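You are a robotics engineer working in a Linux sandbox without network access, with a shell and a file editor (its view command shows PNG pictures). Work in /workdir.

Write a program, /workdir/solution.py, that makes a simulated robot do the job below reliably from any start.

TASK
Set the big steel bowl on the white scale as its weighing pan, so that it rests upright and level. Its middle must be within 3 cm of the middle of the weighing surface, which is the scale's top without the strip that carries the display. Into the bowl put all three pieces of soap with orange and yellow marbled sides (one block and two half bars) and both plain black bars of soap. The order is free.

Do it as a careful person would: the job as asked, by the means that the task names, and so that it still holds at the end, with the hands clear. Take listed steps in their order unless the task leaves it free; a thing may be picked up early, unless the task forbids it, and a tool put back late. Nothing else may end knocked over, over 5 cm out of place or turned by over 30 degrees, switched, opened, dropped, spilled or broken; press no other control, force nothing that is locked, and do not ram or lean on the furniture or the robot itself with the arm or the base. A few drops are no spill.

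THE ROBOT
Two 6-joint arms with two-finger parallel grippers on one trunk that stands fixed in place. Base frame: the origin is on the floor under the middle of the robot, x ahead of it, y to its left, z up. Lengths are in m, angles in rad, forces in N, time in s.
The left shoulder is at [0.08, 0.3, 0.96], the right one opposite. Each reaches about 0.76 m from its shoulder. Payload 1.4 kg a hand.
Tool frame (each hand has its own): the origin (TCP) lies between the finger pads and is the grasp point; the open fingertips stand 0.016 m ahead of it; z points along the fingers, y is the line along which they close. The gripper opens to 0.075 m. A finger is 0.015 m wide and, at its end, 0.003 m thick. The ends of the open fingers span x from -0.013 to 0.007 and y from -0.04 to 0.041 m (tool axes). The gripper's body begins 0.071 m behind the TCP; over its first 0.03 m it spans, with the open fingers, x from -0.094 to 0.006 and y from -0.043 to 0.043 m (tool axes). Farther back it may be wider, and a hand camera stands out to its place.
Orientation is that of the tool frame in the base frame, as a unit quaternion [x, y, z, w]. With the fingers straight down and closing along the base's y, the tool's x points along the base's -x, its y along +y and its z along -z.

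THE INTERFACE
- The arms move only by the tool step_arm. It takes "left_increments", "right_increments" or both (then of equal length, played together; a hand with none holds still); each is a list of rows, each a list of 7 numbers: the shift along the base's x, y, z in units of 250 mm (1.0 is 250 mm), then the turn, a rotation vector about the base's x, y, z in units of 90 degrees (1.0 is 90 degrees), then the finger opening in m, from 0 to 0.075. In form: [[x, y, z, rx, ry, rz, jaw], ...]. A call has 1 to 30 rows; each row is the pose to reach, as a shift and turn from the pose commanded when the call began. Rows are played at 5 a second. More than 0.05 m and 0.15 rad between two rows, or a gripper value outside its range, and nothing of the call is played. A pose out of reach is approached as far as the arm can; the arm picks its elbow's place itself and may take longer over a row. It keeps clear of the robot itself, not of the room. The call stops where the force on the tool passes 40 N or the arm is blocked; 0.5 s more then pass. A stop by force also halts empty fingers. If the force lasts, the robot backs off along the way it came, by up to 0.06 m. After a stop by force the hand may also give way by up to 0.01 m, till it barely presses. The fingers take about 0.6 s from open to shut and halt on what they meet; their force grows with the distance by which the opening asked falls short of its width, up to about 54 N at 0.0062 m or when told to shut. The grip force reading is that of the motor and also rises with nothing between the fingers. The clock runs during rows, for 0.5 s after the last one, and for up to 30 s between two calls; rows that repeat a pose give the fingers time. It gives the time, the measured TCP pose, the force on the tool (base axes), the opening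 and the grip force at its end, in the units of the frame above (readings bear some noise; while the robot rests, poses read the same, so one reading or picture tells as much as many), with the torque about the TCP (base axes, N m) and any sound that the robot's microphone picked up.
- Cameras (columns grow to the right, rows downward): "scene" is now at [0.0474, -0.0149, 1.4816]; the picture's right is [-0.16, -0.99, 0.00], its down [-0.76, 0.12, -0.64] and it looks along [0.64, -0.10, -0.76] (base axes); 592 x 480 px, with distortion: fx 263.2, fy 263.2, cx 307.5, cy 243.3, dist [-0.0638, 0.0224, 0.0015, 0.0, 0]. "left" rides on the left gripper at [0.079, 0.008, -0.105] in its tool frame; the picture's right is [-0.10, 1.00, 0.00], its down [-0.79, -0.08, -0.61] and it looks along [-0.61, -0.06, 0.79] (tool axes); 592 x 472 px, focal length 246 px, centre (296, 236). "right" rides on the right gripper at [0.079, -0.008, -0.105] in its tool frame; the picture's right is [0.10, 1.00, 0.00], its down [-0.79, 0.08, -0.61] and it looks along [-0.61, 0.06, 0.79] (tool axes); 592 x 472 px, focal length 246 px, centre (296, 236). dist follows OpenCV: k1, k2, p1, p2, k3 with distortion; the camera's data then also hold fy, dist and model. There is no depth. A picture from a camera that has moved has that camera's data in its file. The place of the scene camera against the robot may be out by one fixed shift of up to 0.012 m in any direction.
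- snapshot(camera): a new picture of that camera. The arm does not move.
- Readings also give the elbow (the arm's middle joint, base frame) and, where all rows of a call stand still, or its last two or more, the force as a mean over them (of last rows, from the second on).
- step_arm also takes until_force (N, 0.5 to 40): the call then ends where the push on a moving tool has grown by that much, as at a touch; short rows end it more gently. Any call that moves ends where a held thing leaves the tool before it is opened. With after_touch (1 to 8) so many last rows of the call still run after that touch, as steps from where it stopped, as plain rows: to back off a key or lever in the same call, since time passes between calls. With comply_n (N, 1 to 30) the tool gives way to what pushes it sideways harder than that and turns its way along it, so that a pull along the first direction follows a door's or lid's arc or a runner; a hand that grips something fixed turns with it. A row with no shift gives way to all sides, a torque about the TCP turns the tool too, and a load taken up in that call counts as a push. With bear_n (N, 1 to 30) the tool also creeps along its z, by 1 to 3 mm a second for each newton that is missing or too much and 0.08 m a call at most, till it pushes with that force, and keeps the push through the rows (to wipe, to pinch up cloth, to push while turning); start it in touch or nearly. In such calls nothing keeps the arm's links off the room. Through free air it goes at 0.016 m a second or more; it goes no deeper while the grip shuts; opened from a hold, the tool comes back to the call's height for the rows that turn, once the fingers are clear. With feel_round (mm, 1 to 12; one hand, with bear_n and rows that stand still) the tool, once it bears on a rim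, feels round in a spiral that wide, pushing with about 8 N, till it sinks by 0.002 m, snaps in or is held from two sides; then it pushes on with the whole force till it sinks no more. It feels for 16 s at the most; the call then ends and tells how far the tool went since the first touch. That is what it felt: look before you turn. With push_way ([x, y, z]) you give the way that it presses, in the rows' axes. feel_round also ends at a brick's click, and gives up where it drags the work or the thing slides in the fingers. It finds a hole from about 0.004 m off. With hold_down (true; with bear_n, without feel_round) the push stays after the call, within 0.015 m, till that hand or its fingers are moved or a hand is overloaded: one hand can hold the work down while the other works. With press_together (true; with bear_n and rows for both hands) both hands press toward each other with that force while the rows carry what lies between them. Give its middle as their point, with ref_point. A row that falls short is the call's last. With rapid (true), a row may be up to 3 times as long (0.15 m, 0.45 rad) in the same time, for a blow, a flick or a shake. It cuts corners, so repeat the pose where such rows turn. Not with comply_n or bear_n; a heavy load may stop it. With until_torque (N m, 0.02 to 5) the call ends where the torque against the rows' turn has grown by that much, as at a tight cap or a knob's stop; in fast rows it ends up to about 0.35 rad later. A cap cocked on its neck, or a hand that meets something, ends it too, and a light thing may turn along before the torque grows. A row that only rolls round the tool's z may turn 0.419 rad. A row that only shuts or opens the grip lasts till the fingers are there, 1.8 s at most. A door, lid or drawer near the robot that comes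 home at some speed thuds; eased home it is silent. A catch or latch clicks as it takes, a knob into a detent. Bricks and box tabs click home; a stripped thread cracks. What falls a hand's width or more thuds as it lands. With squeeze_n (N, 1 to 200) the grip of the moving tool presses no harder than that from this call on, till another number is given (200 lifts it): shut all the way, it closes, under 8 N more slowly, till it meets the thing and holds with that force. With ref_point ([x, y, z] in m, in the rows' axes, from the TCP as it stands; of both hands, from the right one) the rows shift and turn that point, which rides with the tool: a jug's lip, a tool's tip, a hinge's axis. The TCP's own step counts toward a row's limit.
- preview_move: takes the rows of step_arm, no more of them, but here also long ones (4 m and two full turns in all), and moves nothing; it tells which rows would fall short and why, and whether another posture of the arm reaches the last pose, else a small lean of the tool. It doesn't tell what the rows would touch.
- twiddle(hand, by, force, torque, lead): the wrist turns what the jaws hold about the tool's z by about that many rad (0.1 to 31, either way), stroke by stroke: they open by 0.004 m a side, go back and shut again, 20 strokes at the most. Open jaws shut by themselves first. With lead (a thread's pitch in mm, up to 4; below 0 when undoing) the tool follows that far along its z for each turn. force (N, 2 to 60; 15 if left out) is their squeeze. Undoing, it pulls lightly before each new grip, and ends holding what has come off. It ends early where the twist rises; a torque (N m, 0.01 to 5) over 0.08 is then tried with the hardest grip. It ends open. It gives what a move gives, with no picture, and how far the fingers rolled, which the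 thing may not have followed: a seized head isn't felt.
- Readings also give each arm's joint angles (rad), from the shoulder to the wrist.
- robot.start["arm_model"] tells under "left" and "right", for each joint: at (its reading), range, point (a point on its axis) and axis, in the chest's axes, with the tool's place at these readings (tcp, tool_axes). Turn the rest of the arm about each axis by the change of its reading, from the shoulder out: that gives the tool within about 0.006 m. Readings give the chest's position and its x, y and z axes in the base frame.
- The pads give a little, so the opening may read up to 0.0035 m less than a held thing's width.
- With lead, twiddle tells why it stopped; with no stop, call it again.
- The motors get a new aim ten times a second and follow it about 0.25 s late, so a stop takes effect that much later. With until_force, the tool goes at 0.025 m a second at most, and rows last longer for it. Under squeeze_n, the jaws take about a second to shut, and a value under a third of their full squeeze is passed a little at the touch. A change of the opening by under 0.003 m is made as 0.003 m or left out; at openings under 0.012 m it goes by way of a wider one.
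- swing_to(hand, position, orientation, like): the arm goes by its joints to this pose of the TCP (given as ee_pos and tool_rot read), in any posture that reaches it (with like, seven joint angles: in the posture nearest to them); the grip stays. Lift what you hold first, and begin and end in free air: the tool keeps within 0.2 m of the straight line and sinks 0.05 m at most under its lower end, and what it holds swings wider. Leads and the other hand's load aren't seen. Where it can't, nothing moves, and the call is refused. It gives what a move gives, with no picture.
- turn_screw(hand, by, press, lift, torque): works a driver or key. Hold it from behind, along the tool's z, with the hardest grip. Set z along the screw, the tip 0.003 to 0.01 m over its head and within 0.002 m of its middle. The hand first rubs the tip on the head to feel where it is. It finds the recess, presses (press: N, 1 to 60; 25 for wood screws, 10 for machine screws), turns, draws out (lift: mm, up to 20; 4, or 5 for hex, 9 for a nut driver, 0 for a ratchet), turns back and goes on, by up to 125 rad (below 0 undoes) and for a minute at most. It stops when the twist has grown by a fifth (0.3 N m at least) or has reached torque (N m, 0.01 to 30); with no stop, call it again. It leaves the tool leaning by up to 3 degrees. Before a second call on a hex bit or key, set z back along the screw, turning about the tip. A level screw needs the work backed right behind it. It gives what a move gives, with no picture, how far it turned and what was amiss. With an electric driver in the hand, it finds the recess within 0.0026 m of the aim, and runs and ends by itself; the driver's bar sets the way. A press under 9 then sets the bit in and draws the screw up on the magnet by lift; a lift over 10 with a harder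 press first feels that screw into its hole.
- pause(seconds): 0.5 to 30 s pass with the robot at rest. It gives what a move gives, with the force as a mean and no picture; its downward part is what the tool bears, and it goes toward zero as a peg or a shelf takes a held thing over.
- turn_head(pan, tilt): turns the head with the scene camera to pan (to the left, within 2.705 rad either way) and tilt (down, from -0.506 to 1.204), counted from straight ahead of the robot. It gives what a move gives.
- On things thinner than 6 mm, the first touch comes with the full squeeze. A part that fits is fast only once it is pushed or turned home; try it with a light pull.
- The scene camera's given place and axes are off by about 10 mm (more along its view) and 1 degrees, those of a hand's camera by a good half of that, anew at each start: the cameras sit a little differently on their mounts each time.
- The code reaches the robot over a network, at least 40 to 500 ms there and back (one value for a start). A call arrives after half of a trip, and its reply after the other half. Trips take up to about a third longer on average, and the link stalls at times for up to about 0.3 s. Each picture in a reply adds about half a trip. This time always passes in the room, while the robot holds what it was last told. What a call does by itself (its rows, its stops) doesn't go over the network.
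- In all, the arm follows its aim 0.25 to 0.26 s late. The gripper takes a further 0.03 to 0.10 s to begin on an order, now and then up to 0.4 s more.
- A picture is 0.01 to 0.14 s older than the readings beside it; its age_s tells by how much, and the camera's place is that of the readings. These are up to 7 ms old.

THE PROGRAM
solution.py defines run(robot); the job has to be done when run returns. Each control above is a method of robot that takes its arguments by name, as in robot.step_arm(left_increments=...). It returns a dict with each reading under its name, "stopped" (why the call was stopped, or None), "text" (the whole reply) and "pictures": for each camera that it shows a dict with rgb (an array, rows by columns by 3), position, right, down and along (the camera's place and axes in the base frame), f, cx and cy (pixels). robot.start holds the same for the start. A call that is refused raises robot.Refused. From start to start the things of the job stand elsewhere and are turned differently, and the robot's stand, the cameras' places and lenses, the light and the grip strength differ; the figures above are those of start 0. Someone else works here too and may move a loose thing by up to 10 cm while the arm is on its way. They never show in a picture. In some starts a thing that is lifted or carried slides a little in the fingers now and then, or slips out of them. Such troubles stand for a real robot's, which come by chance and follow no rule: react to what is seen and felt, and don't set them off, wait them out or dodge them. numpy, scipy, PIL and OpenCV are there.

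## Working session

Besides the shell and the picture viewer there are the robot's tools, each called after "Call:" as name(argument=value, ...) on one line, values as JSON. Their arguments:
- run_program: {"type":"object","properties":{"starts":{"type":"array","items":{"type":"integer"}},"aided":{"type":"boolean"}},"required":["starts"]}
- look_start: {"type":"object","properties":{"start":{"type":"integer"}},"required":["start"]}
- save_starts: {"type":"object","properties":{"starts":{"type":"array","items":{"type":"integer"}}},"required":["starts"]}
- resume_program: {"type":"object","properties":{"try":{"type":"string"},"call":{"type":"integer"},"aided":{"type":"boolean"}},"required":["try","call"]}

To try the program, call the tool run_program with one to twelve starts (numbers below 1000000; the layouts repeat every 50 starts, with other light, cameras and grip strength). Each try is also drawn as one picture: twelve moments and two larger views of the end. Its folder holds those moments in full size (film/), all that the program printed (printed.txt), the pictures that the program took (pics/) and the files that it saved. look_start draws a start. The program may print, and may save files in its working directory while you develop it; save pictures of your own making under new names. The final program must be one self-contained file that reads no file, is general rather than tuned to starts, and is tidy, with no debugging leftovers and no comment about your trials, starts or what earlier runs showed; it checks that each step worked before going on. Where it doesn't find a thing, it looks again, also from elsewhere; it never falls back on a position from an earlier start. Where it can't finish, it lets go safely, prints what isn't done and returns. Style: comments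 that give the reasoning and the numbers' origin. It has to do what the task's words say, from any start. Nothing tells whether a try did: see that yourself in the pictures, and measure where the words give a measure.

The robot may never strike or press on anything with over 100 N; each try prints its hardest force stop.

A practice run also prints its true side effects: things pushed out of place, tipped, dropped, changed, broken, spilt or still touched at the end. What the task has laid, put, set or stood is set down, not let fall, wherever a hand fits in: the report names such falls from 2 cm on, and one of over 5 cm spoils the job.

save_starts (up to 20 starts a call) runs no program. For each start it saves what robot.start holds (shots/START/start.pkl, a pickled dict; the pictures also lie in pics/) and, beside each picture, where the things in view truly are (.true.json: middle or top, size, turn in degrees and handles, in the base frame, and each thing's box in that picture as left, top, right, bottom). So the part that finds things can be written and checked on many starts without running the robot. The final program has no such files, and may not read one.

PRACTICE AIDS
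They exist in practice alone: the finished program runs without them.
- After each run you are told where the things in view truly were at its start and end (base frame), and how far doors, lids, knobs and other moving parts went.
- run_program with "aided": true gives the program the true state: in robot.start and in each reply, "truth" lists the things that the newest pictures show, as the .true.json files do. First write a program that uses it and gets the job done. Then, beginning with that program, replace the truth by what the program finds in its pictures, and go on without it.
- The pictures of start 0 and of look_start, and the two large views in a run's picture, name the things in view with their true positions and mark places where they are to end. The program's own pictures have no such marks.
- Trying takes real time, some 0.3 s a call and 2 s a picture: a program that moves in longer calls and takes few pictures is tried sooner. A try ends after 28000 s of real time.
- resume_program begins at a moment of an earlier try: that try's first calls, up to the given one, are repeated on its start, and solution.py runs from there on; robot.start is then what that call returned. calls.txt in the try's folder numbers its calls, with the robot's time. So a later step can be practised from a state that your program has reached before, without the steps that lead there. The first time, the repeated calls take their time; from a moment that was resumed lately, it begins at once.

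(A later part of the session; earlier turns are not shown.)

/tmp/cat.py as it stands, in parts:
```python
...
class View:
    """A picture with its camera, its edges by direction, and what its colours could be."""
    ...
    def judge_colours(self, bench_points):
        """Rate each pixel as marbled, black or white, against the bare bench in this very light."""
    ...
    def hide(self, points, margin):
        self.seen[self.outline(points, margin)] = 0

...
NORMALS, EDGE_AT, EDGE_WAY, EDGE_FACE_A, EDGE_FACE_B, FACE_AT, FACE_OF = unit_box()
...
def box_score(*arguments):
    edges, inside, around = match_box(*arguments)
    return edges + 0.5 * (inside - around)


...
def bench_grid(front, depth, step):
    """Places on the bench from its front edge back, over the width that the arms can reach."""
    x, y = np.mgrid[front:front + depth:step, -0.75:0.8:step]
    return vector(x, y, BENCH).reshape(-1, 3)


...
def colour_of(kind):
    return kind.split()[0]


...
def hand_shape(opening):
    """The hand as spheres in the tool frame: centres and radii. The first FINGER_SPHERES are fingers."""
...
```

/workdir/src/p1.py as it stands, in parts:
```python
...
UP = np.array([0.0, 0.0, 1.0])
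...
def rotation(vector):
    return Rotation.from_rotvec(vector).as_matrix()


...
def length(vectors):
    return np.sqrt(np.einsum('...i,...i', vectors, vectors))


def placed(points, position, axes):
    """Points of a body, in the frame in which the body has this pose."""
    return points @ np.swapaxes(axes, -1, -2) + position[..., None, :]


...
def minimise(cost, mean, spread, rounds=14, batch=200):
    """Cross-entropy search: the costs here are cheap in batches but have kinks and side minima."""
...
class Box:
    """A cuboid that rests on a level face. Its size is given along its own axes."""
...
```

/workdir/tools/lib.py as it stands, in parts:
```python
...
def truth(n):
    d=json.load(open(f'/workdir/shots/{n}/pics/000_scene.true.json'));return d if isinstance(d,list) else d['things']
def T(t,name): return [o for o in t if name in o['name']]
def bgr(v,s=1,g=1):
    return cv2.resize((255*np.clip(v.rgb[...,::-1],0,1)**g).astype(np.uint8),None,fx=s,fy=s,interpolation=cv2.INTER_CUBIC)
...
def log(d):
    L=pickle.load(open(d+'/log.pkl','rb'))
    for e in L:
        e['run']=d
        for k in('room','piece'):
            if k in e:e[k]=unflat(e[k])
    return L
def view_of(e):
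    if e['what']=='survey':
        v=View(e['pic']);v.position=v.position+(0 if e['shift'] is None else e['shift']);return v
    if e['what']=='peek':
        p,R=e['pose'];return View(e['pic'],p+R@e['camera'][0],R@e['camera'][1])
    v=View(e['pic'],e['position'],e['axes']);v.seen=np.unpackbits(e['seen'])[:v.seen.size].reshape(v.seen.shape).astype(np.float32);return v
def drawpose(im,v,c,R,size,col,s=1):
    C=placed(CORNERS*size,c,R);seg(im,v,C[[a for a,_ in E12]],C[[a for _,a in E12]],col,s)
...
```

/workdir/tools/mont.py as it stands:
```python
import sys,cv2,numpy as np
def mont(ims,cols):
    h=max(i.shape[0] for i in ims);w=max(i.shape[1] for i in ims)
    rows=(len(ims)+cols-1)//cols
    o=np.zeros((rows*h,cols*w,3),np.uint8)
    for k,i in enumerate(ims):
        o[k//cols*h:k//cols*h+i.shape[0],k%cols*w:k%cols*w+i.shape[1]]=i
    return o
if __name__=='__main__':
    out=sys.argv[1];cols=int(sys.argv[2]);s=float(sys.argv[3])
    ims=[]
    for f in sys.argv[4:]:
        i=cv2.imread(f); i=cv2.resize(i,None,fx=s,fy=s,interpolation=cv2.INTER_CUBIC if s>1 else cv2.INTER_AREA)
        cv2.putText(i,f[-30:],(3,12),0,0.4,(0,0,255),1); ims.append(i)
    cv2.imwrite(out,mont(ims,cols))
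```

```bash
cd /workdir && ls runs && cat runs/014_start5/debug.txt && cat runs/014_start5/printed.txt; ls runs/014_start5 runs/014_start5/film; cat tools/show.py; cat /tmp/t10.py
```

```text
003_start3
004_start3
005_start0
006_start0
007_start1
007_start15
007_start5
008_start5
009_start5
010_start5
011_start5
012_start0
012_start10
012_start18
012_start2
012_start20
012_start3
012_start34
012_start4
012_start6
012_start7
012_start8
012_start9
013_start5
014_start5
[4|9] SURVEY pan [523 -86 878] bowl-pan [  30 -230  -18] yaw 0.1 lack[-24,142,874]93/27 lack[-24,142,900]93/27 half[-70,287,879]72/37 half[-70,287,916]72/37 ed b[-63,402,904]35/89
[4|9]    truth steb[540,-310,922](-90,0) kit [512,-80,878](90,None) marh[446,210,916](-90,0) marh[445,209,879](-90,0) marb[453,327,904](93,0) tarr[490,67,900](-90,0) tarr[486,61,873](-90,0)
[4|9] CARRY [-100.3 -100.3   41.3]
[10|26]    move miss [-1 -1  4] lead [0 1 2] slack 62
[11|26]    fit 0.49 [-7  0  3] [-1.9 -4.4 -4. ]
[11|26]    sight_bowl off 12 hand err [10 -2 -6] [2.  4.4 0. ]
[14|29]    fit 0.51 [ 0 -3  1] [-0.  -0.  -0.5]
[14|29]    sight_bowl off 3 hand err [10  1 -8] [2.  4.4 0. ]
[18|34]    move miss [ 0  0 -4] lead [ 2 -1 -2] slack 102
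[23|38]    peek before [('steel mixing b', [540, -310, 922], -90.0, 0)] believed mid 
[24|41]    took 14
[25|41]    peek took [('steel mixing b', [540, -309, 923], -90.0, 0)] believed mid [ 553 -316  916]
[32|51]    station True [-1 -4 24] [('steel mixing b', [509, -89, 970], -90.0, 3)]
[42|60]    feel True [-1.6, 4.8, 5.6, 4.2, 3.8, 5.7, 2.5, 0.5] at [ 507 -194  979] side [4 3 0]
[44|61]    peek release [('steel mixing b', [522, -80, 943], -90.0, 4)] believed mid [535 -76 944]
[46|64]    peek released [('steel mixing b', [526, -81, 940], -90.0, 0)] believed mid 
[50|72] SURVEY pan [521 -85 878] bowl-pan [14 -1  0] yaw 0.8 half[-69,287,879]72/37 half[-69,287,916]72/37 lack[-22,142,874]92/27 lack[-22,142,900]92/27 ed b[-61,402,904]35/89
[50|72]    truth steb[526,-81,940](-90,0) kit [512,-80,878](90,None) marh[446,210,916](-90,0) marh[445,209,879](-90,0) marb[453,327,904](93,0) tarr[490,67,900](-90,0) tarr[486,61,873](-90,0)
[50|72] GRIP marbled block rel [ 0  0 29] p[460 317 933] head 125 tilt 14 bank 0 w 45 back [-0.001  0.002  1.   ] cost 0.000
[54|89]    fit 0.79 [ -6  11 -17] [-1.9  0.5 -4.9]
[54|89]    fit 0.70 [-5  7  2] [ 6.9  1.1 -6.2]
[54|89]    sight_piece off 25 hand err [  5 -15  17] [ 1.9 -0.6  0. ]
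[58|94]    fit 0.74 [2 0 1] [-0.3 -0.3 -0.1]
[58|94]    fit 0.59 [ 3  7 -9] [ 1.3 -0.7 -1.5]
[58|94]    sight_piece off 2 hand err [  3 -15  16] [ 2.2 -0.3 -0. ]
[63|100]    peek before [('marbled soap b', [453, 327, 904], 93.0, 0)] believed mid 
[64|102]    took 44
[65|102]    peek took [('marbled soap b', [456, 328, 905], 90.0, 0)] believed mid [460 317 904]
[67|106] LAY p[-36  28  63] head -32 tilt 37 bank 0 mid [-17  16  44] back [-0.13   0.079  0.988] cost 0.050
[71|115]    fit 0.55 [-9 -6 15] [ 0.1  0.8 -1.3]
[71|115]    sight_bowl off 19 hand err [11 -9  0] [ 2.1 -1.1  0. ]
[75|120]    move miss [ 7 -7  4] lead [ 1 -3 12] slack -9
[76|120]    fit 0.52 [0 0 1] [ 0.1  0.2 -1.5]
[76|120]    sight_bowl off 1 hand err [11 -9 -1] [ 2.  -1.3  0. ]
[89|134]    feel True [4.2, 6.0, 6.1, 4.4, 1.1, 5.0, 1.9, 4.3, 4.4, 1.3, 2.4] at [499 -59 944] side [ 2 -1  0]
[89|134]    above plan [-1 -1  3]
[90|134]    peek release [('marbled soap b', [491, -57, 936], -74.0, 53)] believed mid [518 -71 925]
[92|136]    peek released [('marbled soap b', [532, -84, 901], -119.0, 90)] believed mid 
[95|142]    move miss [ 8 -5  3] lead [ 0  0 -6] slack -10
[98|149] SURVEY pan [521 -85 878] bowl-pan [14 -1  0] yaw 0.8 half[-69,287,879]72/37 half[-69,287,916]72/37 lack[-22,141,874]92/27 lack[-22,141,900]92/27
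[98|149]    truth steb[526,-80,940](-90,0) kit [512,-80,878](90,None) marh[446,210,916](-90,0) marh[445,209,879](-90,0) marb[532,-84,901](-119,90) tarr[490,67,900](-90,0) tarr[486,61,873](-90,0)
[98|149] GRIP marbled half bar rel [ -8 -25   3] p[445 177 920] head 68 tilt 40 bank -3 w 24 back [-0.237 -0.481  0.844] cost 0.006
[103|165]    fit 0.79 [ 3  6 -6] [ 0.6 -0.1 -0.9]
[103|165]    sight_piece off 9 hand err [  8 -14   6] [ 1.3 -1.2  0. ]
[108|169]    fit 0.77 [ 2  2 -1] [0.4 0.3 0.9]
[108|169]    sight_piece off 3 hand err [  6 -16   6] [ 0.9 -1.4  0. ]
[114|176]    peek before [('marbled soap h', [446, 210, 916], -90.0, 0)] believed mid 
[115|178]    took 22
[116|178]    peek took [('marbled soap h', [448, 209, 916], -93.0, 2)] believed mid [453 201 916]
[118|181] LAY p[-24  34  69] head -34 tilt 40 bank -0 mid [-2 21 67] back [-0.283  0.193  0.94 ] cost 0.067
[121|189]    fit 0.49 [-5 -9  6] [-0.5 -0.4  2.2]
[121|189]    sight_bowl off 11 hand err [11 -8  2] [ 1.4 -1.1  0. ]
[123|191]    fit 0.49 [-1  0  2] [-0.7  0.1  1.2]
[123|191]    sight_bowl off 1 hand err [11 -8  1] [ 2.1 -1.2  0. ]
[140|208]    feel False [5.3, 4.0, 5.3, 5.6, 5.5, 4.9, 3.8, 5.5, 5.4, 4.6, 4.7, 5.3, 2.6] at [519 -60 934] side [ 2 -2  1]
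[140|208]    above plan [  8  -8 -13]
[141|208]    peek release [('marbled soap h', [523, -68, 935], 166.0, 1)] believed mid [542 -73 932]
[143|210]    peek released [('marbled soap h', [523, -68, 935], 166.0, 1)] believed mid 
[148|223] SURVEY pan [521 -85 878] bowl-pan [14 -1  0] yaw 0.8 lack[-22,141,874]92/27 lack[-22,141,900]92/27 half[-68,286,879]71/37
[148|223]    truth steb[526,-80,940](-90,0) kit [512,-80,878](90,None) marh[523,-68,935](166,1) marh[445,209,879](-90,0) marb[532,-84,901](-120,90) tarr[490,67,900](-90,0) tarr[486,61,873](-90,0)
[148|223] GRIP marbled half bar rel [ -8 -25   3] p[445 176 882] head 72 tilt 40 bank 0 w 24 back [-0.168 -0.504  0.847] cost 0.000
[153|239]    fit 0.85 [ 7 19 -5] [ 1.2 -1.4  0.8]
[153|239]    sight_piece off 20 hand err [  6 -26   7] [ 0.9  0.2 -0. ]
[158|243]    fit 0.96 [ 2  4 -2] [ 1.5 -0.8  0.2]
[158|243]    sight_piece off 5 hand err [  5 -29  11] [-0.7  1.  -0. ]
[166|252]    peek before [('marbled soap h', [445, 209, 879], -90.0, 0)] believed mid 
[167|254]    took 22
[168|254]    peek took [('marbled soap h', [439, 213, 879], -91.0, 0)] believed mid [454 201 879]
[171|258]    move miss [ 1 -1  5] lead [ 2 -1 10] slack 18
[171|258] LAY p[-55 -17  58] head -19 tilt 35 bank -12 mid [-34 -31  51] back [-0.199  0.131  0.971] cost 0.057
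[175|267]    fit 0.47 [ -7 -22   9] [-2.   2.1  1.1]
[175|267]    sight_bowl off 24 hand err [10 -8  0] [ 1.3 -1.1 -0. ]
[179|272]    move miss [ 3 -3  4] lead [ 1 -3  3] slack -5
[180|272]    fit 0.53 [0 1 0] [-0.   0.1 -1.3]
[180|272]    sight_bowl off 1 hand err [10 -9  0] [ 1.3 -1.2 -0. ]
[191|284]    feel True [3.6, 4.7, 1.5, 6.8, 3.4, 0.7] at [ 477 -100  958] side [ 2 -1  0]
[191|284]    above plan [-3  3 23]
[192|284]    peek release [('marbled soap h', [475, -98, 960], -180.0, 15)] believed mid [ 499 -114  952]
[194|285]    peek released [('marbled soap h', [492, -102, 913], 161.0, 16)] believed mid 
[195|288]    move miss [ 1 -5 -5] lead [-1 -1 -5] slack -4
[198|296] SURVEY pan [521 -85 878] bowl-pan [14 -1  0] yaw 0.8 lack[-22,141,874]92/27 lack[-22,141,900]92/27
[198|296]    truth steb[526,-80,940](-90,0) marh[523,-68,935](166,1) marh[492,-102,913](161,16) marb[532,-84,901](-120,90) tarr[490,67,900](-90,0) tarr[486,61,873](-90,0)
[198|296] GRIP black bar rel [-1 25 12] p[498  81 913] head -84 tilt 43 bank 0 w 57 back [-0.053  0.484  0.873] cost 0.011
[206|314]    fit 0.75 [1 7 4] [-1.2 -0.5 -2.5]
[206|314]    sight_piece off 10 hand err [  9 -17  -3] [ 2.5 -0.8 -0. ]
[209|317]    fit 0.56 [1 2 0] [0.1 1.  0.5]
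[209|317]    sight_piece off 3 hand err [  7 -19  -3] [ 2.5 -1.8  0. ]
[218|327]    move miss [ 0 -1 -6] lead [ -4  -5 -22] slack 64
[219|327]    peek before [('tar soap bar', [490, 67, 900], -90.0, 0)] believed mid 
[220|329]    took 59
[221|329]    peek took [('tar soap bar', [496, 64, 901], -85.0, 0)] believed mid [499  56 900]
[224|333]    move miss [1 0 4] lead [ 4 -1 15] slack 40
[224|333] LAY p[-44 -21  89] head -44 tilt 40 bank 1 mid [-28 -40  70] back [-0.316  0.29   0.903] cost 0.071
[229|343]    fit 0.57 [ -2 -10  -4] [ 1.4 -0.5 -0.7]
[229|343]    sight_bowl off 12 hand err [10 -8  1] [ 1.1 -1.2  0. ]
[232|346]    fit 0.58 [0 1 0] [-0.   0.  -0.9]
[232|346]    sight_bowl off 1 hand err [ 9 -9  1] [ 1.1 -1.2  0. ]
[236|351]    move miss [-2  1  6] lead [ 5 -2 15] slack 18
[249|363]    feel True [9.0, 4.5, 2.5, 7.6, 6.6, 4.0, 6.1, 1.7, 4.6, 3.2, 2.5, 1.1] at [ 498 -112  970] side [ 4 -2  2]
[249|363]    above plan [ 7 -5  3]
[250|363]    peek release [('tar soap bar', [512, -132, 948], -43.0, 1)] believed mid [ 515 -132  952]
[252|365]    peek released [('tar soap bar', [516, -125, 942], -40.0, 19)] believed mid 
[253|367]    move miss [-2  1  7] lead [-1  1  3] slack 12
[256|375] SURVEY pan [521 -85 878] bowl-pan [14 -1  0] yaw 0.8 lack[-24,140,874]91/27
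[256|375]    truth steb[526,-80,940](-90,0) kit [512,-80,878](90,None) marh[524,-67,935](165,1) marh[493,-102,913](160,15) marb[533,-83,901](-120,90) tarr[516,-125,942](-40,19) tarr[486,61,873](-90,0)
[256|375] GRIP black bar rel [-1 25  9] p[496  80 883] head -88 tilt 41 bank 0 w 57 back [-0.015  0.403  0.915] cost 0.039
[264|394]    fit 0.84 [ -4 -13  -2] [-3.  -1.1  0.3]
[264|394]    sight_piece off 12 hand err [14  1  5] [ 4.1 -0.1 -0. ]
[267|397]    fit 0.80 [1 8 5] [ 1.9  1.3 -2.1]
[267|397]    sight_piece off 10 hand err [12 -5 -1] [ 2.1 -1.4  0. ]
[271|400]    fit 0.85 [ 1 -2 -2] [-1.6 -0.3  1.6]
[271|400]    sight_piece off 4 hand err [11 -5  2] [ 3.7 -1.1 -0. ]
[276|407]    move miss [ -8  -5 -12] lead [-21 -13 -38] slack 66
[280|411]    move miss [ -9 -16 -32] lead [-18 -28 -58] slack 77
[281|411]    peek before [('tar soap bar', [486, 61, 873], -90.0, 0)] believed mid 
[282|413] SETBACK <run_path>.Setback: the fingers shut to 0 mm
[283|413]    peek release [('tar soap bar', [486, 61, 873], -90.0, 0)] believed mid 
[285|415]    peek released [('tar soap bar', [486, 61, 873], -90.0, 0)] believed mid 
[290|428] SURVEY pan [521 -85 878] bowl-pan [14 -1  0] yaw 0.8 lack[-24,140,874]91/27
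[290|428]    truth steb[526,-80,940](-90,0) marh[524,-67,935](165,1) marh[493,-102,913](160,15) marb[533,-83,901](-120,90) tarr[516,-125,942](-40,19) tarr[486,61,873](-90,0)
[290|428] GRIP black bar rel [-1 25  9] p[497  80 883] head -88 tilt 41 bank 0 w 57 back [-0.014  0.413  0.911] cost 0.039
[297|444]    fit 0.78 [0 2 4] [ 2.1  0.1 -1.5]
[297|444]    sight_piece off 6 hand err [11 -5 -3] [ 1.6 -1.1  0. ]
[301|448]    fit 0.89 [-1 -6 -4] [-2.6 -1.7  3.1]
[301|448]    sight_piece off 10 hand err [14 -1  3] [ 4.1  0.6 -0. ]
[305|451]    fit 0.81 [1 8 3] [ 0.8  1.4 -3.3]
[305|451]    sight_piece off 10 hand err [12 -8  0] [ 3.3 -0.8  0. ]
[308|454]    fit 0.81 [ 2 -1 -1] [ 1.1 -0.1  0.7]
[308|454]    sight_piece off 3 hand err [10 -7 -1] [ 2.2 -0.7  0. ]
[313|461]    move miss [-6 -5 -5] lead [-20 -16 -22] slack 61
[317|465]    move miss [ -6 -16 -24] lead [-15 -31 -48] slack 72
[318|465]    peek before [('tar soap bar', [486, 61, 873], -90.0, 0)] believed mid 
[319|467] SETBACK <run_path>.Setback: the fingers shut to 0 mm
[320|467]    peek release [('tar soap bar', [486, 61, 873], -90.0, 0)] believed mid 
[322|470]    peek released [('tar soap bar', [486, 61, 873], -90.0, 0)] believed mid 
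[327|482] SURVEY pan [521 -85 878] bowl-pan [14 -1  0] yaw 0.8 lack[-24,140,874]91/27
[327|482]    truth steb[526,-80,940](-90,0) marh[524,-67,935](165,1) marh[493,-102,913](160,15) marb[533,-83,901](-120,90) tarr[516,-125,942](-40,19) tarr[486,61,873](-90,0)
[327|482] GRIP black bar rel [-1 25  9] p[496  80 882] head -88 tilt 41 bank 0 w 57 back [-0.013  0.395  0.919] cost 0.039
[332|496]    fit 0.79 [-2 -3  0] [-0.3  0.1 -0.7]
[332|496]    sight_piece off 4 hand err [12 -4  0] [ 2.5 -0.8  0. ]
[337|502]    move miss [-13   3  -6] lead [-37   7 -25] slack 63
[341|506]    move miss [-20   4 -24] lead [-40   7 -46] slack 73
[342|506]    peek before [('tar soap bar', [484, 61, 873], -90.0, 0)] believed mid 
[343|508] SETBACK <run_path>.Setback: the fingers shut to 0 mm
[344|508]    peek release [('tar soap bar', [456, 58, 873], -76.0, 0)] believed mid 
[346|511]    peek released [('tar soap bar', [444, 56, 873], -73.0, 0)] believed mid 
[351|522] SURVEY pan [521 -86 878] bowl-pan [ 9 -8  0] yaw 0.1 lack[-83,135,874]116/27
[351|522]    truth steb[521,-87,940](-80,0) kit [512,-80,878](90,None) marh[518,-72,935](175,1) marh[493,-112,913](169,16) marb[529,-86,901](-111,90) tarr[518,-130,939](-33,16) tarr[427,55,873](-64,0)
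[351|522] GRIP black bar rel [-11  22   8] p[428  71 881] head -64 tilt 40 bank 0 w 57 back [-0.23   0.464  0.855] cost 0.003
[357|536]    fit 0.91 [ 2  2 -3] [ 0.3  0.7 -1.2]
[357|536]    sight_piece off 4 hand err [10 -5  2] [ 2.2 -1.5  0. ]
[365|545]    peek before [('tar soap bar', [427, 55, 873], -64.0, 0)] believed mid 
[366|547]    took 58
[367|547]    peek took [('tar soap bar', [428, 56, 873], -64.0, 0)] believed mid [439  49 874]
[370|551] LAY p[-19  50  93] head -35 tilt 40 bank 0 mid [ 2 35 86] back [-0.373  0.26   0.89 ] cost 0.087
[375|559]    fit 0.52 [-1  4  2] [ 0.1 -0.6  0.4]
[375|559]    sight_bowl off 5 hand err [11 -9  0] [ 2.1 -0.9  0. ]
[392|575]    feel True [6.3, 5.0, 4.9, 7.9, 1.9, 3.8, 6.5, 5.6, 4.3, 4.6, 1.1, 1.1] at [517 -49 971] side [ 4 -2  2]
[392|575]    above plan [ 5 -5  0]
[393|575]    peek release [('tar soap bar', [523, -56, 968], -34.0, 2)] believed mid [538 -63 965]
[395|577]    peek released [('marbled soap h', [516, -76, 935], 177.0, 1)] believed mid 
[400|589] SURVEY pan [522 -86 878] bowl-pan [10 -8  0] yaw 0.1 
[400|589]    truth steb[521,-87,940](-80,0) kit [512,-80,878](90,None) marh[516,-76,935](177,1) marh[493,-112,913](169,15) marb[529,-87,901](-111,90) tarr[517,-130,940](-33,16) tarr[535,-51,926](-21,81)
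[400|589] END cpu 78
Looking again, because the fingers shut to 0 mm.
Looking again, because the fingers shut to 0 mm.
Looking again, because the fingers shut to 0 mm.
The bowl stands on the scale with all five pieces of soap in it.
runs/014_start5:
calls.txt
debug.txt
film
film.png
log.pkl
pics
printed.txt
solution.py

runs/014_start5/film:
00_0s.png
01_36s.png
02_71s.png
03_104s.png
04_148s.png
05_199s.png
06_237s.png
07_312s.png
08_417s.png
09_482s.png
10_550s.png
11_589s.png
exec(open('/workdir/tools/lib.py').read())
L=[e for d in sorted(glob.glob('/workdir/runs/'+sys.argv[1])) for e in log(d)]
L=[e for e in L if eval(sys.argv[2],dict(e,w=e['what'],l=e.get('label')))] if len(sys.argv)>2 else L
if len(sys.argv)>3:L=eval('L['+sys.argv[3]+']')
cols=int(sys.argv[4]) if len(sys.argv)>4 else 4;s=min(1,1500/cols/592)
cv2.imwrite('/workdir/view/a.png',mont([cv2.resize(picture(e),None,fx=s,fy=s,interpolation=cv2.INTER_AREA) for e in L],cols));print(len(L))
exec(open('/workdir/tools/lib.py').read())
class A(Arm):
    def __init__(s,side): s.side=side;s.shift=np.zeros(3);s.twist=np.eye(3)
arm=A(1)
for n in eval(sys.argv[1]):
    room=true_room(truth(n));st=true_stock(room.pan);room.front=room.pan[0]-.114
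    far=length((room.pan-shoulder(1))[:2]);room.bowl=Bowl(room.pan-(np.clip(.3*(far-.62),0,.014),0,0))
    out=[]
    for p in list(room.pieces):
        g=plan_transfer(arm,room,p);c,r=hand_shape(g.opening)
        cs=min((np.min([o.gap(placed(c,g.position+a*g.back,g.axes)) for o in st],0)-r).min() for a in(0,.03,.06))
        cb=min((room.bowl.gap(placed(c,g.position+a*g.back,g.axes))-r).min() for a in(0,.03,.06))
        jm=(p.gap(placed(c,g.position,g.axes))-r).min()
        load=(p.skin()-g.position)@g.axes;l=plan_lay(arm,room,load,g.width)
        hd=np.arctan2(-g.axes[0,1],g.axes[1,1])+np.pi*0;ah=np.array([np.cos(hd),np.sin(hd),0])
        pts=placed(load,l.position,l.axes);rest=resting_guess(p.kind,pts,room)
        out.append('h%4.0f t%3.0f st%3.0f bw%3.0f j%2.0f c%3.0f L%3.0f/%3.0f'%(np.degrees(hd),np.degrees(np.arcsin(g.axes[:,2]@ah)),cs*1e3,min(cb*1e3,99),jm*1e3,g.cost*1e3,(pts.mean(0)-room.bowl.foot)[2]*1e3,l.cost*1e3))
        room=room.without(p);room.pile.append(rest)
    print('%2d %.2f'%(n,far),'|'.join(out),flush=True)
```

View /workdir/start0/pics/000_scene.png

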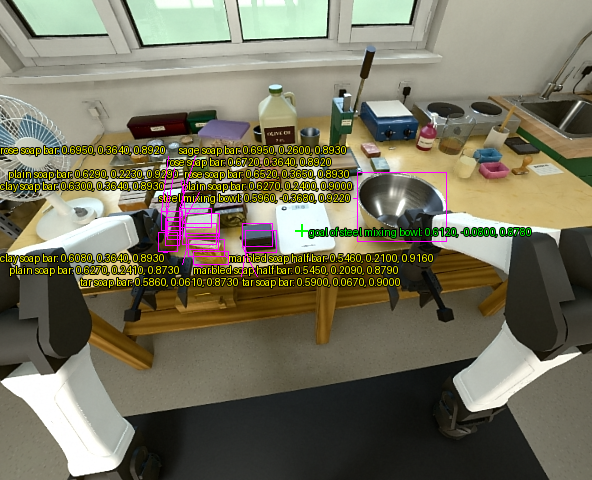

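```bash
cd /workdir && python tools/show.py 014_start5 "w=='sight_piece'" ":12" 4
```

```text
12
```

View /workdir/view/a.png

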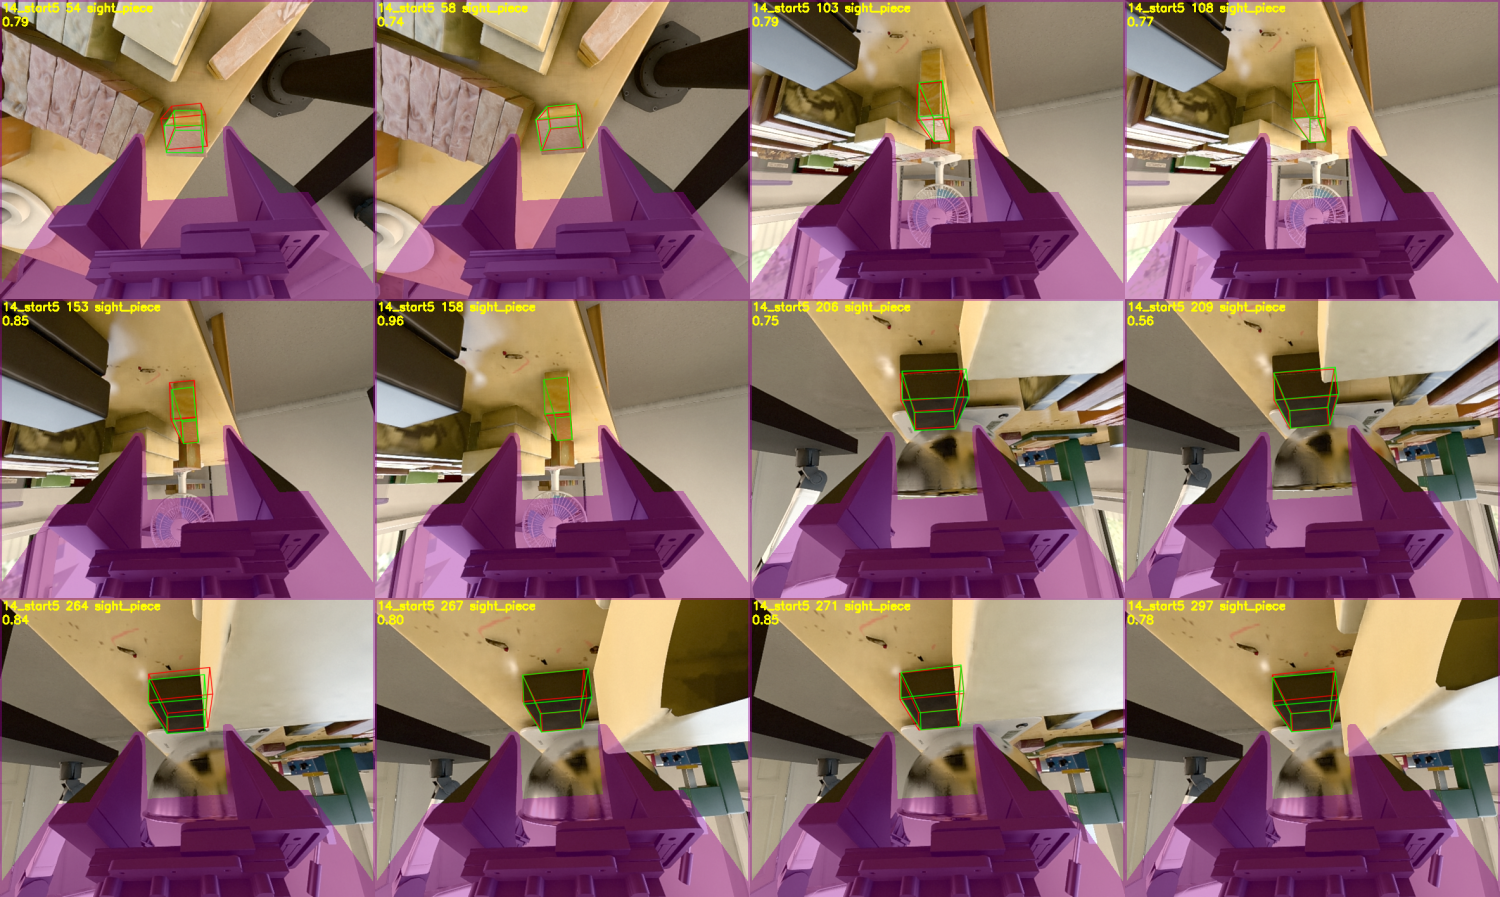

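View /workdir/runs/014_start5/film/04_148s.png

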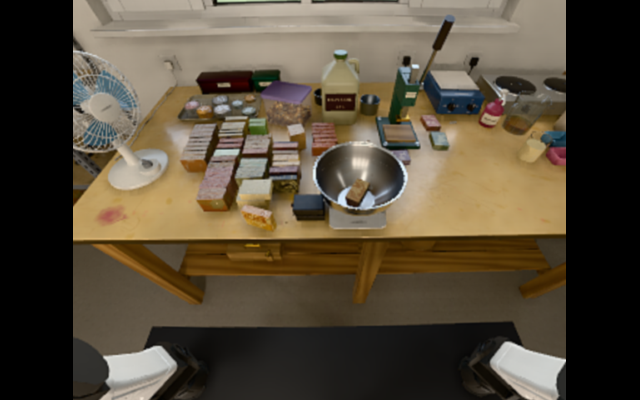

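```bash
cd /workdir && python tools/show.py 014_start5 "(w=='sight_bowl' and arm=='left' and call in (76,123,180,232,375)) or (l in ('release','released') and call in (90,92,141,192,250,393,395))" ":" 4
```

```text
12
```

View /workdir/view/a.png

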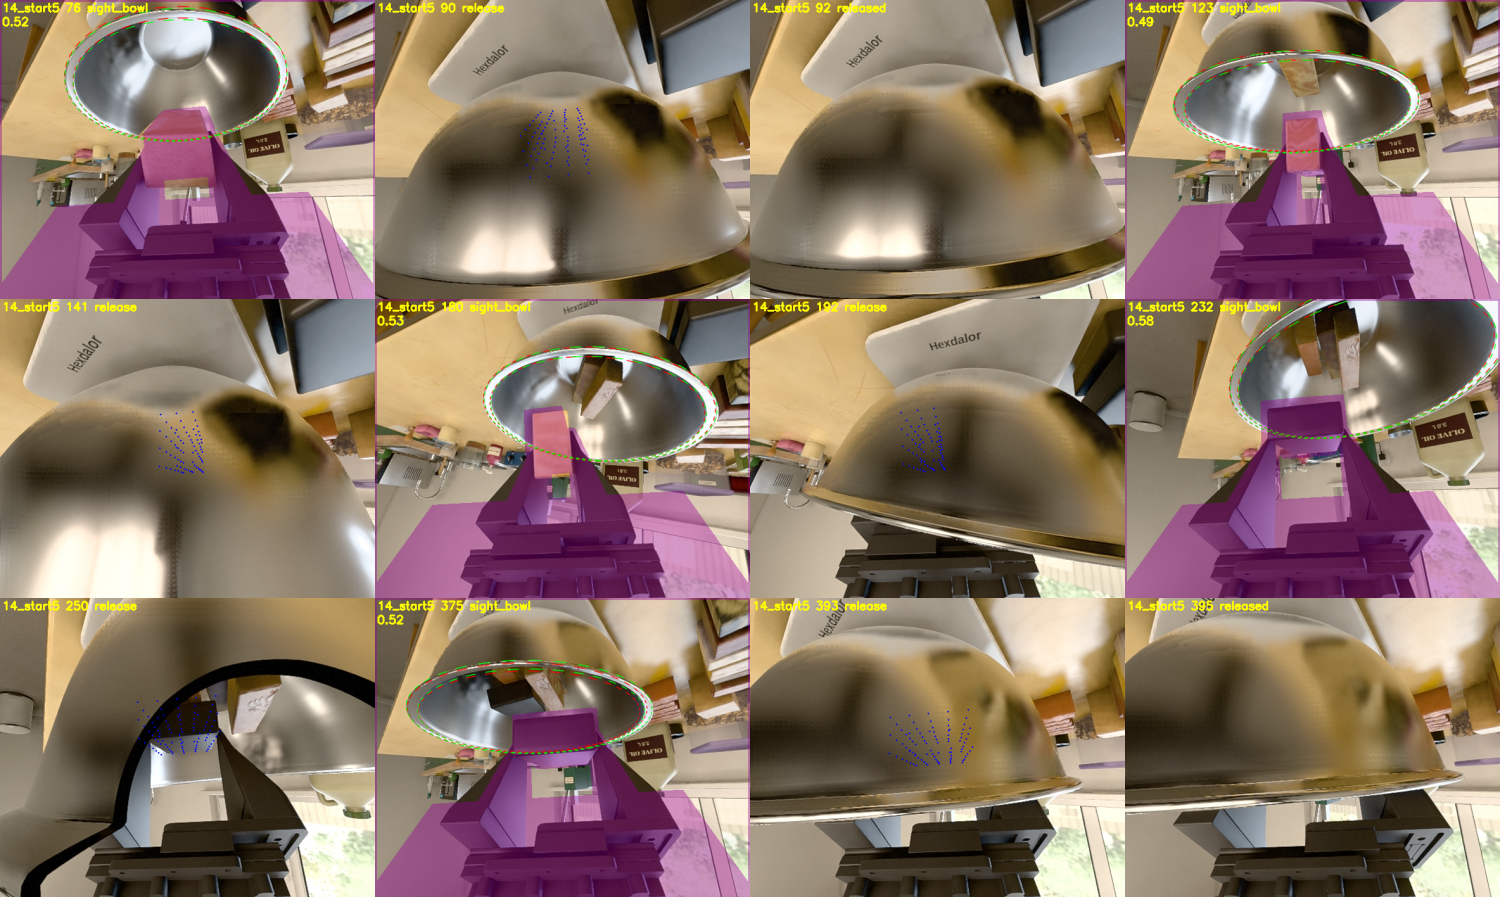

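```bash
cd /workdir && cp -r src /tmp/src_v1 && cat > /tmp/t11.py <<'EOF'
exec(open('/workdir/tools/lib.py').read())
# try fitting the held piece in logged hover pictures
L=log('/workdir/runs/014_start5')
took=[e for e in L if e.get('label')=='took'][1:]
took=[e for e in took if len(e['load'])]
ims=[]
for e in L:
    if e['what']=='sight_piece': last=e
    if e['what']=='peek' and e['label']=='took' and len(e['load']): tk=e; piece=last['piece']
    if e['what']=='sight_bowl' and e['arm']=='left':
        p,R=e['pose'];v=View(e['pic'],e['position'],e['axes'])
        c,r=hand_shape(e['width']);lumps=c[:,None]+r[:,None,None]*NORMALS
        for part in(lumps[:24],lumps[24:48]):v.hide(placed(part.reshape(-1,3),p,R),1)
        v.judge_colours(bench_grid(e['room'].front+.02,.06,.02))
        load=e['load'];mid=load.mean(0)
        # axes of the load from its points
        skin=Box('',[0,0,0],0,piece.size).skin();A=np.linalg.lstsq(skin,load-mid,rcond=None)[0].T
        k=abs(A[1]).argmax();a=A[:,k]*np.sign(A[1,k]);A=rotation(np.cross(a,[0,1,0]))@A
        mid=mid*(1,0,1)
        doubt=np.array([.008,.0015,.008,.02,.12,.02])
        def cost(b):
            return lambda s:.008*np.square(s/doubt).sum(1)-box_score(v,colour_of(piece.kind),p+(mid+s[:,:3])@R.T,R@rotation(s[:,3:])@A,piece.size,b)
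        t0=time.time()
        st=[minimise(cost(3),np.zeros(6),doubt*k,6,300)[0] for k in(.5,1,2)]
        best,lo=min((minimise(cost(0),s,doubt*.3,12,200) for s in st),key=lambda f:f[1])
        cen=p+R@(mid+best[:3]);pv,sc,sh,tu=e['fits'][0][:4]
        tilt=rotation(np.cross(UP,tu[:,2]))
        rel=tilt.T@(cen-(pv+sh));rel0=tilt.T@(p+R@load.mean(0)-(pv+sh))
        t=e['truth'];b=np.array(T(t,'bowl')[0]['centre'])+(0,0,.062)
        cand=[np.array(o['centre'])-b for o in t if 'marbled' in o['name'] or 'tar' in o['name']];tr=min(cand,key=lambda q:length(q-rel))
        print(e['call'],piece.kind,'%.2f'%-lo,np.round(best[:3]*1e3),np.round(np.degrees(best[3:])),'err fit',np.round((rel-tr)*1e3),'err before',np.round((rel0-tr)*1e3),'%.1fs'%(time.time()-t0))
        im=bgr(v,1,.8);drawpose(im,v,p+R@mid,R@A,piece.size,(0,0,255));drawpose(im,v,cen,R@rotation(best[3:])@A,piece.size,(0,255,0));ims.append(cv2.resize(im[100:400,130:430],None,fx=1.25,fy=1.25))
cv2.imwrite('/workdir/view/a.png',mont(ims[:8],4))
EOF
python /tmp/t11.py
```

```text
Traceback (most recent call last):
  File "/tmp/t11.py", line 9, in <module>
    if e['what']=='peek' and e['label']=='took' and len(e['load']): tk=e; piece=last['piece']
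                                                                                ^^^^
NameError: name 'last' is not defined. Did you mean: 'list'?
```

View /workdir/view/a.png

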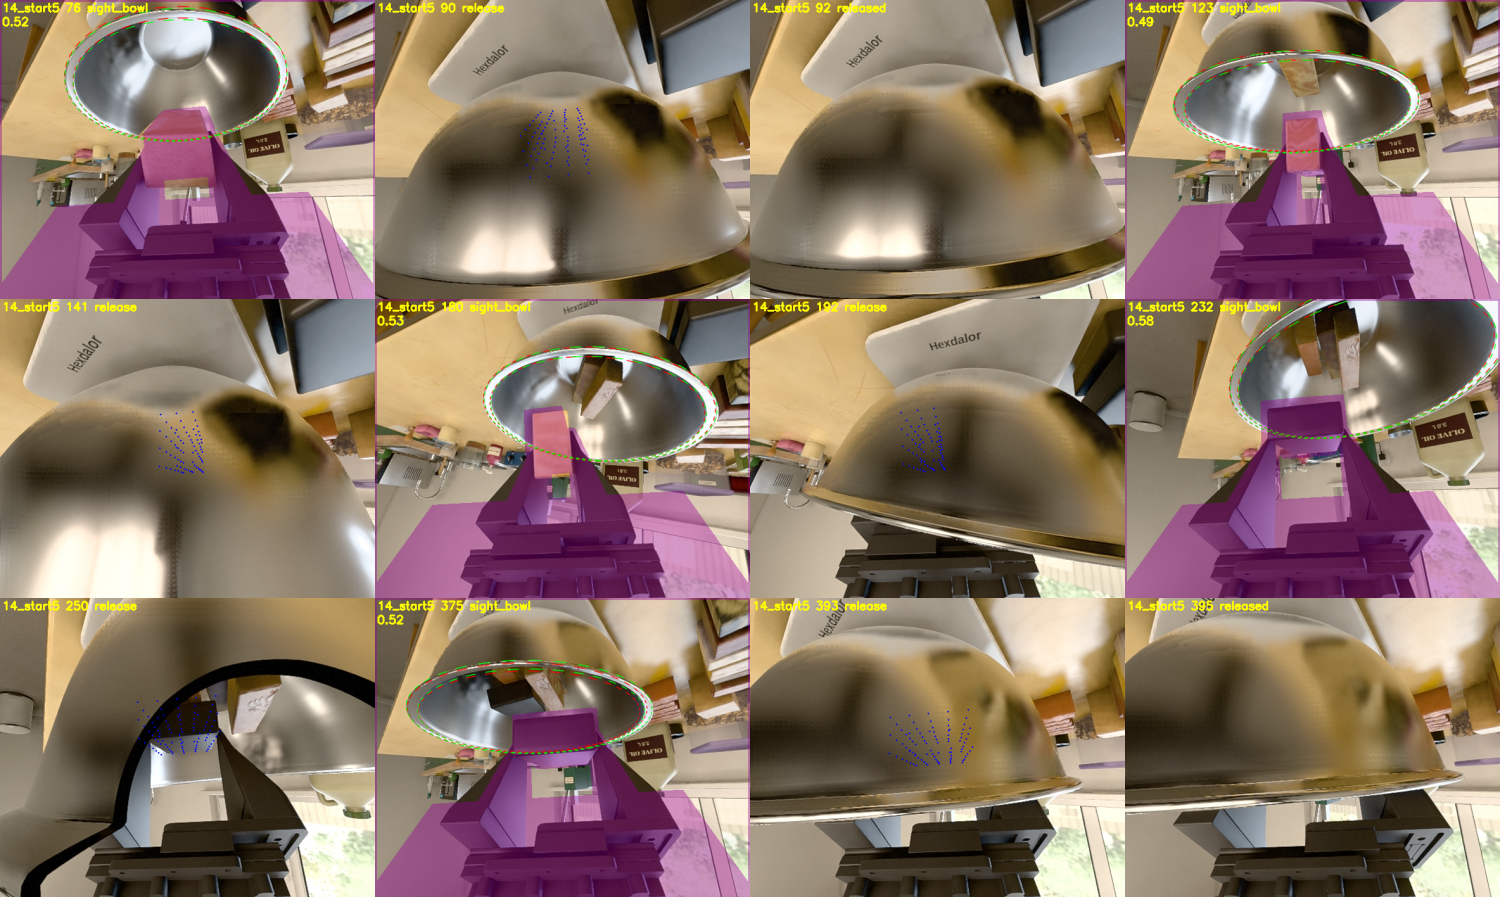

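```bash
cd /workdir && sed -i "s/^ims=\[\]/ims=[];last=dict(piece=None)/" /tmp/t11.py && python /tmp/t11.py
```

```text
71 marbled block 0.56 [ 3. -4. -6.] [-0.  0.  1.] err fit [  9. -11.  -7.] err before [ 16. -11. -10.] 0.2s
76 marbled block 0.60 [ 3. -4. -6.] [1. 0. 1.] err fit [  9. -11.  -7.] err before [ 16. -11. -10.] 0.2s
121 marbled half bar 1.02 [-1. -2.  1.] [0. 4. 1.] err fit [ 6. -4. -3.] err before [ 7. -0. -2.] 0.2s
123 marbled half bar 0.94 [ 0. -1.  3.] [ 1.  7. -0.] err fit [ 7. -5. -5.] err before [ 7. -1. -3.] 0.2s
175 marbled half bar 0.88 [ -3.  -2. -10.] [0. 2. 1.] err fit [11. -4.  2.] err before [ 13. -11.  -7.] 0.2s
180 marbled half bar 0.90 [ 4. -2. -4.] [1. 5. 0.] err fit [ 9. -5. -8.] err before [ 13. -11.  -8.] 0.2s
229 black bar 0.75 [-7.  1. -0.] [-0. -7. -1.] err fit [-2.  4.  9.] err before [-9.  5.  4.] 0.2s
232 black bar 0.78 [-7.  1.  9.] [ 0.  0. -1.] err fit [ 3. -0.  2.] err before [-8.  5.  4.] 0.2s
375 black bar 0.81 [2. 0. 7.] [ 0. 10.  0.] err fit [ 7. -4. -9.] err before [ 4. -1. -2.] 0.2s
```

View /workdir/view/a.png

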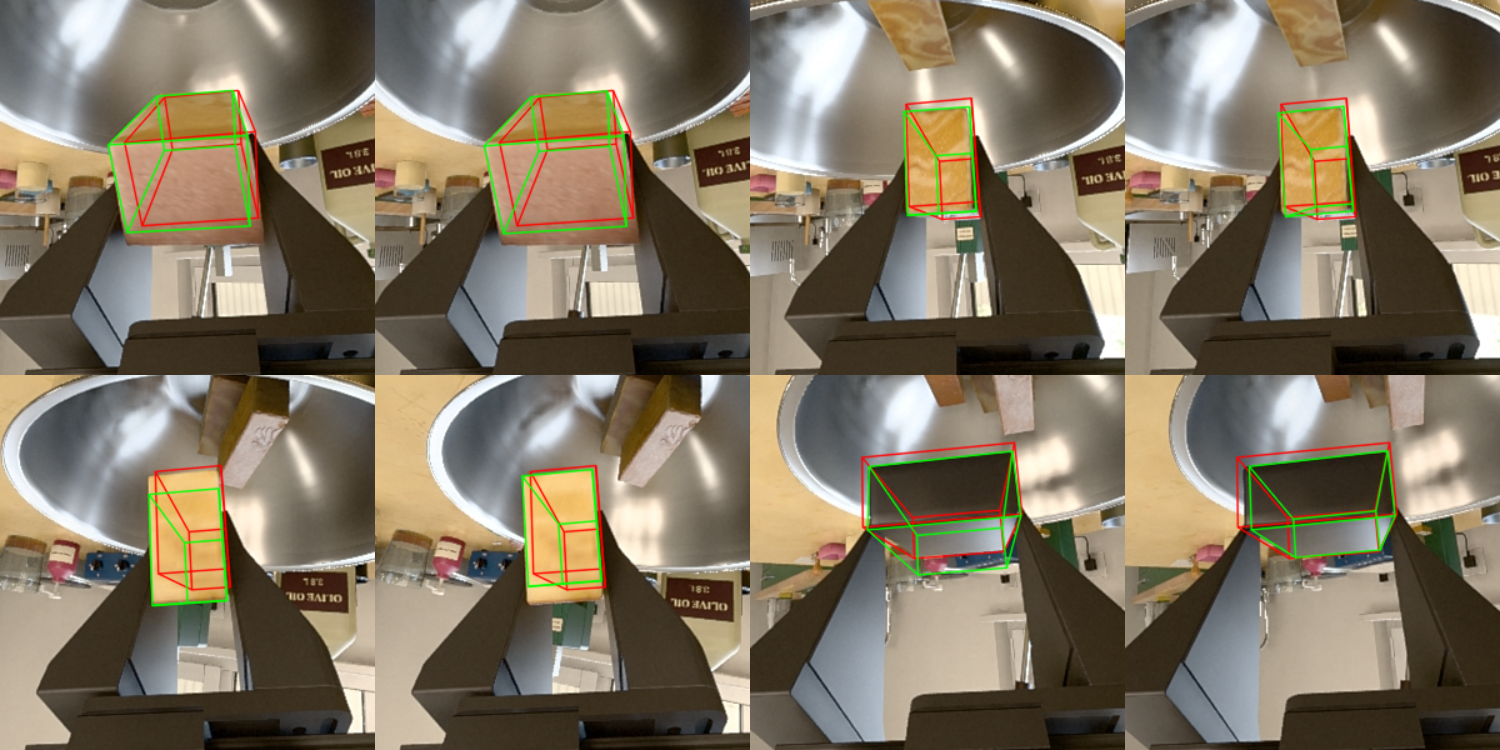

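```bash
cd /workdir && python - <<'EOF'
exec(open('/workdir/tools/lib.py').read())
for o in truth(5):
    if any(k in o['name'] for k in('marbled','tar','bowl','scale','ivory','honey')):print({k:v for k,v in o.items() if k!='box'})
L=log('/workdir/runs/014_start5')
for e in L:
    if e['call'] in(76,123,180,232,375,400):
        print(e['call'],[(o['name'],o.get('size'),o.get('centre'),o.get('yaw'),o.get('tilt')) for o in e['truth'] if 'marbled' in o['name'] or 'tar' in o['name']])
print(L[3]['pic'].keys(),[L[3]['pic'][k] for k in('f','cx','cy')])
EOF
```

```text
{'name': 'steel mixing bowl', 'centre': [0.54, -0.31, 0.922], 'size': [0.26, 0.256, 0.125], 'yaw': -90.0, 'tilt': 0, 'foot_top_z': [0.86, 0.985]}
{'name': 'kitchen scale pan', 'top': [0.512, -0.08, 0.878], 'size': [0.146, 0.14], 'yaw': 90.0}
{'name': 'marbled soap half bar', 'centre': [0.446, 0.21, 0.916], 'size': [0.093, 0.052, 0.038], 'yaw': -90.0, 'tilt': 0, 'foot_top_z': [0.897, 0.935]}
{'name': 'marbled soap half bar', 'centre': [0.445, 0.209, 0.879], 'size': [0.094, 0.051, 0.039], 'yaw': -90.0, 'tilt': 0, 'foot_top_z': [0.86, 0.899]}
{'name': 'marbled soap bar', 'centre': [0.453, 0.327, 0.904], 'size': [0.049, 0.056, 0.089], 'yaw': 93.0, 'tilt': 0, 'foot_top_z': [0.86, 0.949]}
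{'name': 'tar soap bar', 'centre': [0.49, 0.067, 0.9], 'size': [0.089, 0.06, 0.027], 'yaw': -90.0, 'tilt': 0, 'foot_top_z': [0.887, 0.914]}
{'name': 'tar soap bar', 'centre': [0.486, 0.061, 0.873], 'size': [0.088, 0.058, 0.027], 'yaw': -90.0, 'tilt': 0, 'foot_top_z': [0.86, 0.887]}
76 [('marbled soap half bar', [0.093, 0.052, 0.038], [0.446, 0.21, 0.916], -90.0, 0), ('marbled soap half bar', [0.094, 0.051, 0.039], [0.445, 0.209, 0.879], -90.0, 0), ('marbled soap bar', [0.049, 0.056, 0.089], [0.467, -0.036, 1.068], -74.0, 53), ('tar soap bar', [0.089, 0.06, 0.027], [0.49, 0.067, 0.9], -90.0, 0), ('tar soap bar', [0.088, 0.058, 0.027], [0.486, 0.061, 0.873], -90.0, 0)]
123 [('marbled soap half bar', [0.093, 0.052, 0.038], [0.488, -0.041, 1.042], 166.0, 0), ('marbled soap half bar', [0.094, 0.051, 0.039], [0.445, 0.209, 0.879], -90.0, 0), ('marbled soap bar', [0.049, 0.056, 0.089], [0.532, -0.084, 0.901], -119.0, 90), ('tar soap bar', [0.089, 0.06, 0.027], [0.49, 0.067, 0.9], -90.0, 0), ('tar soap bar', [0.088, 0.058, 0.027], [0.486, 0.061, 0.873], -90.0, 0)]
180 [('marbled soap half bar', [0.093, 0.052, 0.038], [0.523, -0.068, 0.935], 166.0, 1), ('marbled soap half bar', [0.094, 0.051, 0.039], [0.452, -0.082, 1.052], -179.0, 15), ('marbled soap bar', [0.049, 0.056, 0.089], [0.532, -0.084, 0.901], -120.0, 90), ('tar soap bar', [0.089, 0.06, 0.027], [0.49, 0.067, 0.9], -90.0, 0), ('tar soap bar', [0.088, 0.058, 0.027], [0.486, 0.061, 0.873], -90.0, 0)]
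232 [('marbled soap half bar', [0.093, 0.052, 0.038], [0.523, -0.068, 0.935], 166.0, 1), ('marbled soap half bar', [0.094, 0.051, 0.039], [0.492, -0.102, 0.913], 161.0, 16), ('marbled soap bar', [0.049, 0.056, 0.089], [0.532, -0.084, 0.901], -120.0, 90), ('tar soap bar', [0.089, 0.06, 0.027], [0.474, -0.097, 1.036], -43.0, 2), ('tar soap bar', [0.088, 0.058, 0.027], [0.486, 0.061, 0.873], -90.0, 0)]
375 [('marbled soap half bar', [0.093, 0.052, 0.038], [0.518, -0.072, 0.935], 175.0, 1), ('marbled soap half bar', [0.094, 0.051, 0.039], [0.493, -0.112, 0.913], 169.0, 16), ('marbled soap bar', [0.049, 0.056, 0.089], [0.529, -0.086, 0.901], -111.0, 90), ('tar soap bar', [0.089, 0.06, 0.027], [0.518, -0.13, 0.939], -33.0, 16), ('tar soap bar', [0.088, 0.058, 0.027], [0.492, -0.035, 1.033], -34.0, 1)]
400 [('marbled soap half bar', [0.093, 0.052, 0.038], [0.516, -0.076, 0.935], 177.0, 1), ('marbled soap half bar', [0.094, 0.051, 0.039], [0.493, -0.112, 0.913], 169.0, 15), ('marbled soap bar', [0.049, 0.056, 0.089], [0.529, -0.087, 0.901], -111.0, 90), ('tar soap bar', [0.089, 0.06, 0.027], [0.517, -0.13, 0.94], -33.0, 16), ('tar soap bar', [0.088, 0.058, 0.027], [0.535, -0.051, 0.926], -21.0, 81)]
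dict_keys(['position', 'right', 'down', 'along', 'f', 'cx', 'cy', 'age_s', 'rgb']) [245.7, 296.0, 236.0]
```

```bash
cd /workdir && cat > /tmp/t12.py <<'EOF'
exec(open('/workdir/tools/lib.py').read())
L=log('/workdir/runs/014_start5')
ims=[]
for e in L:
    if e['what']=='sight_piece' and e['call'] in(54,58) or e.get('label') in('before','took') and e['call'] in(63,65) or e['call']==76:
        v=view_of(e) if e['call']!=76 else View(e['pic'],e['position'],e['axes'])
        im=bgr(v,1,.8);ims.append(cv2.resize(im[110:340,190:420],None,fx=2.1,fy=2.1,interpolation=cv2.INTER_CUBIC))
cv2.imwrite('/workdir/view/a.png',mont(ims,3))
EOF
python /tmp/t12.py
```

```text
(no output)
```

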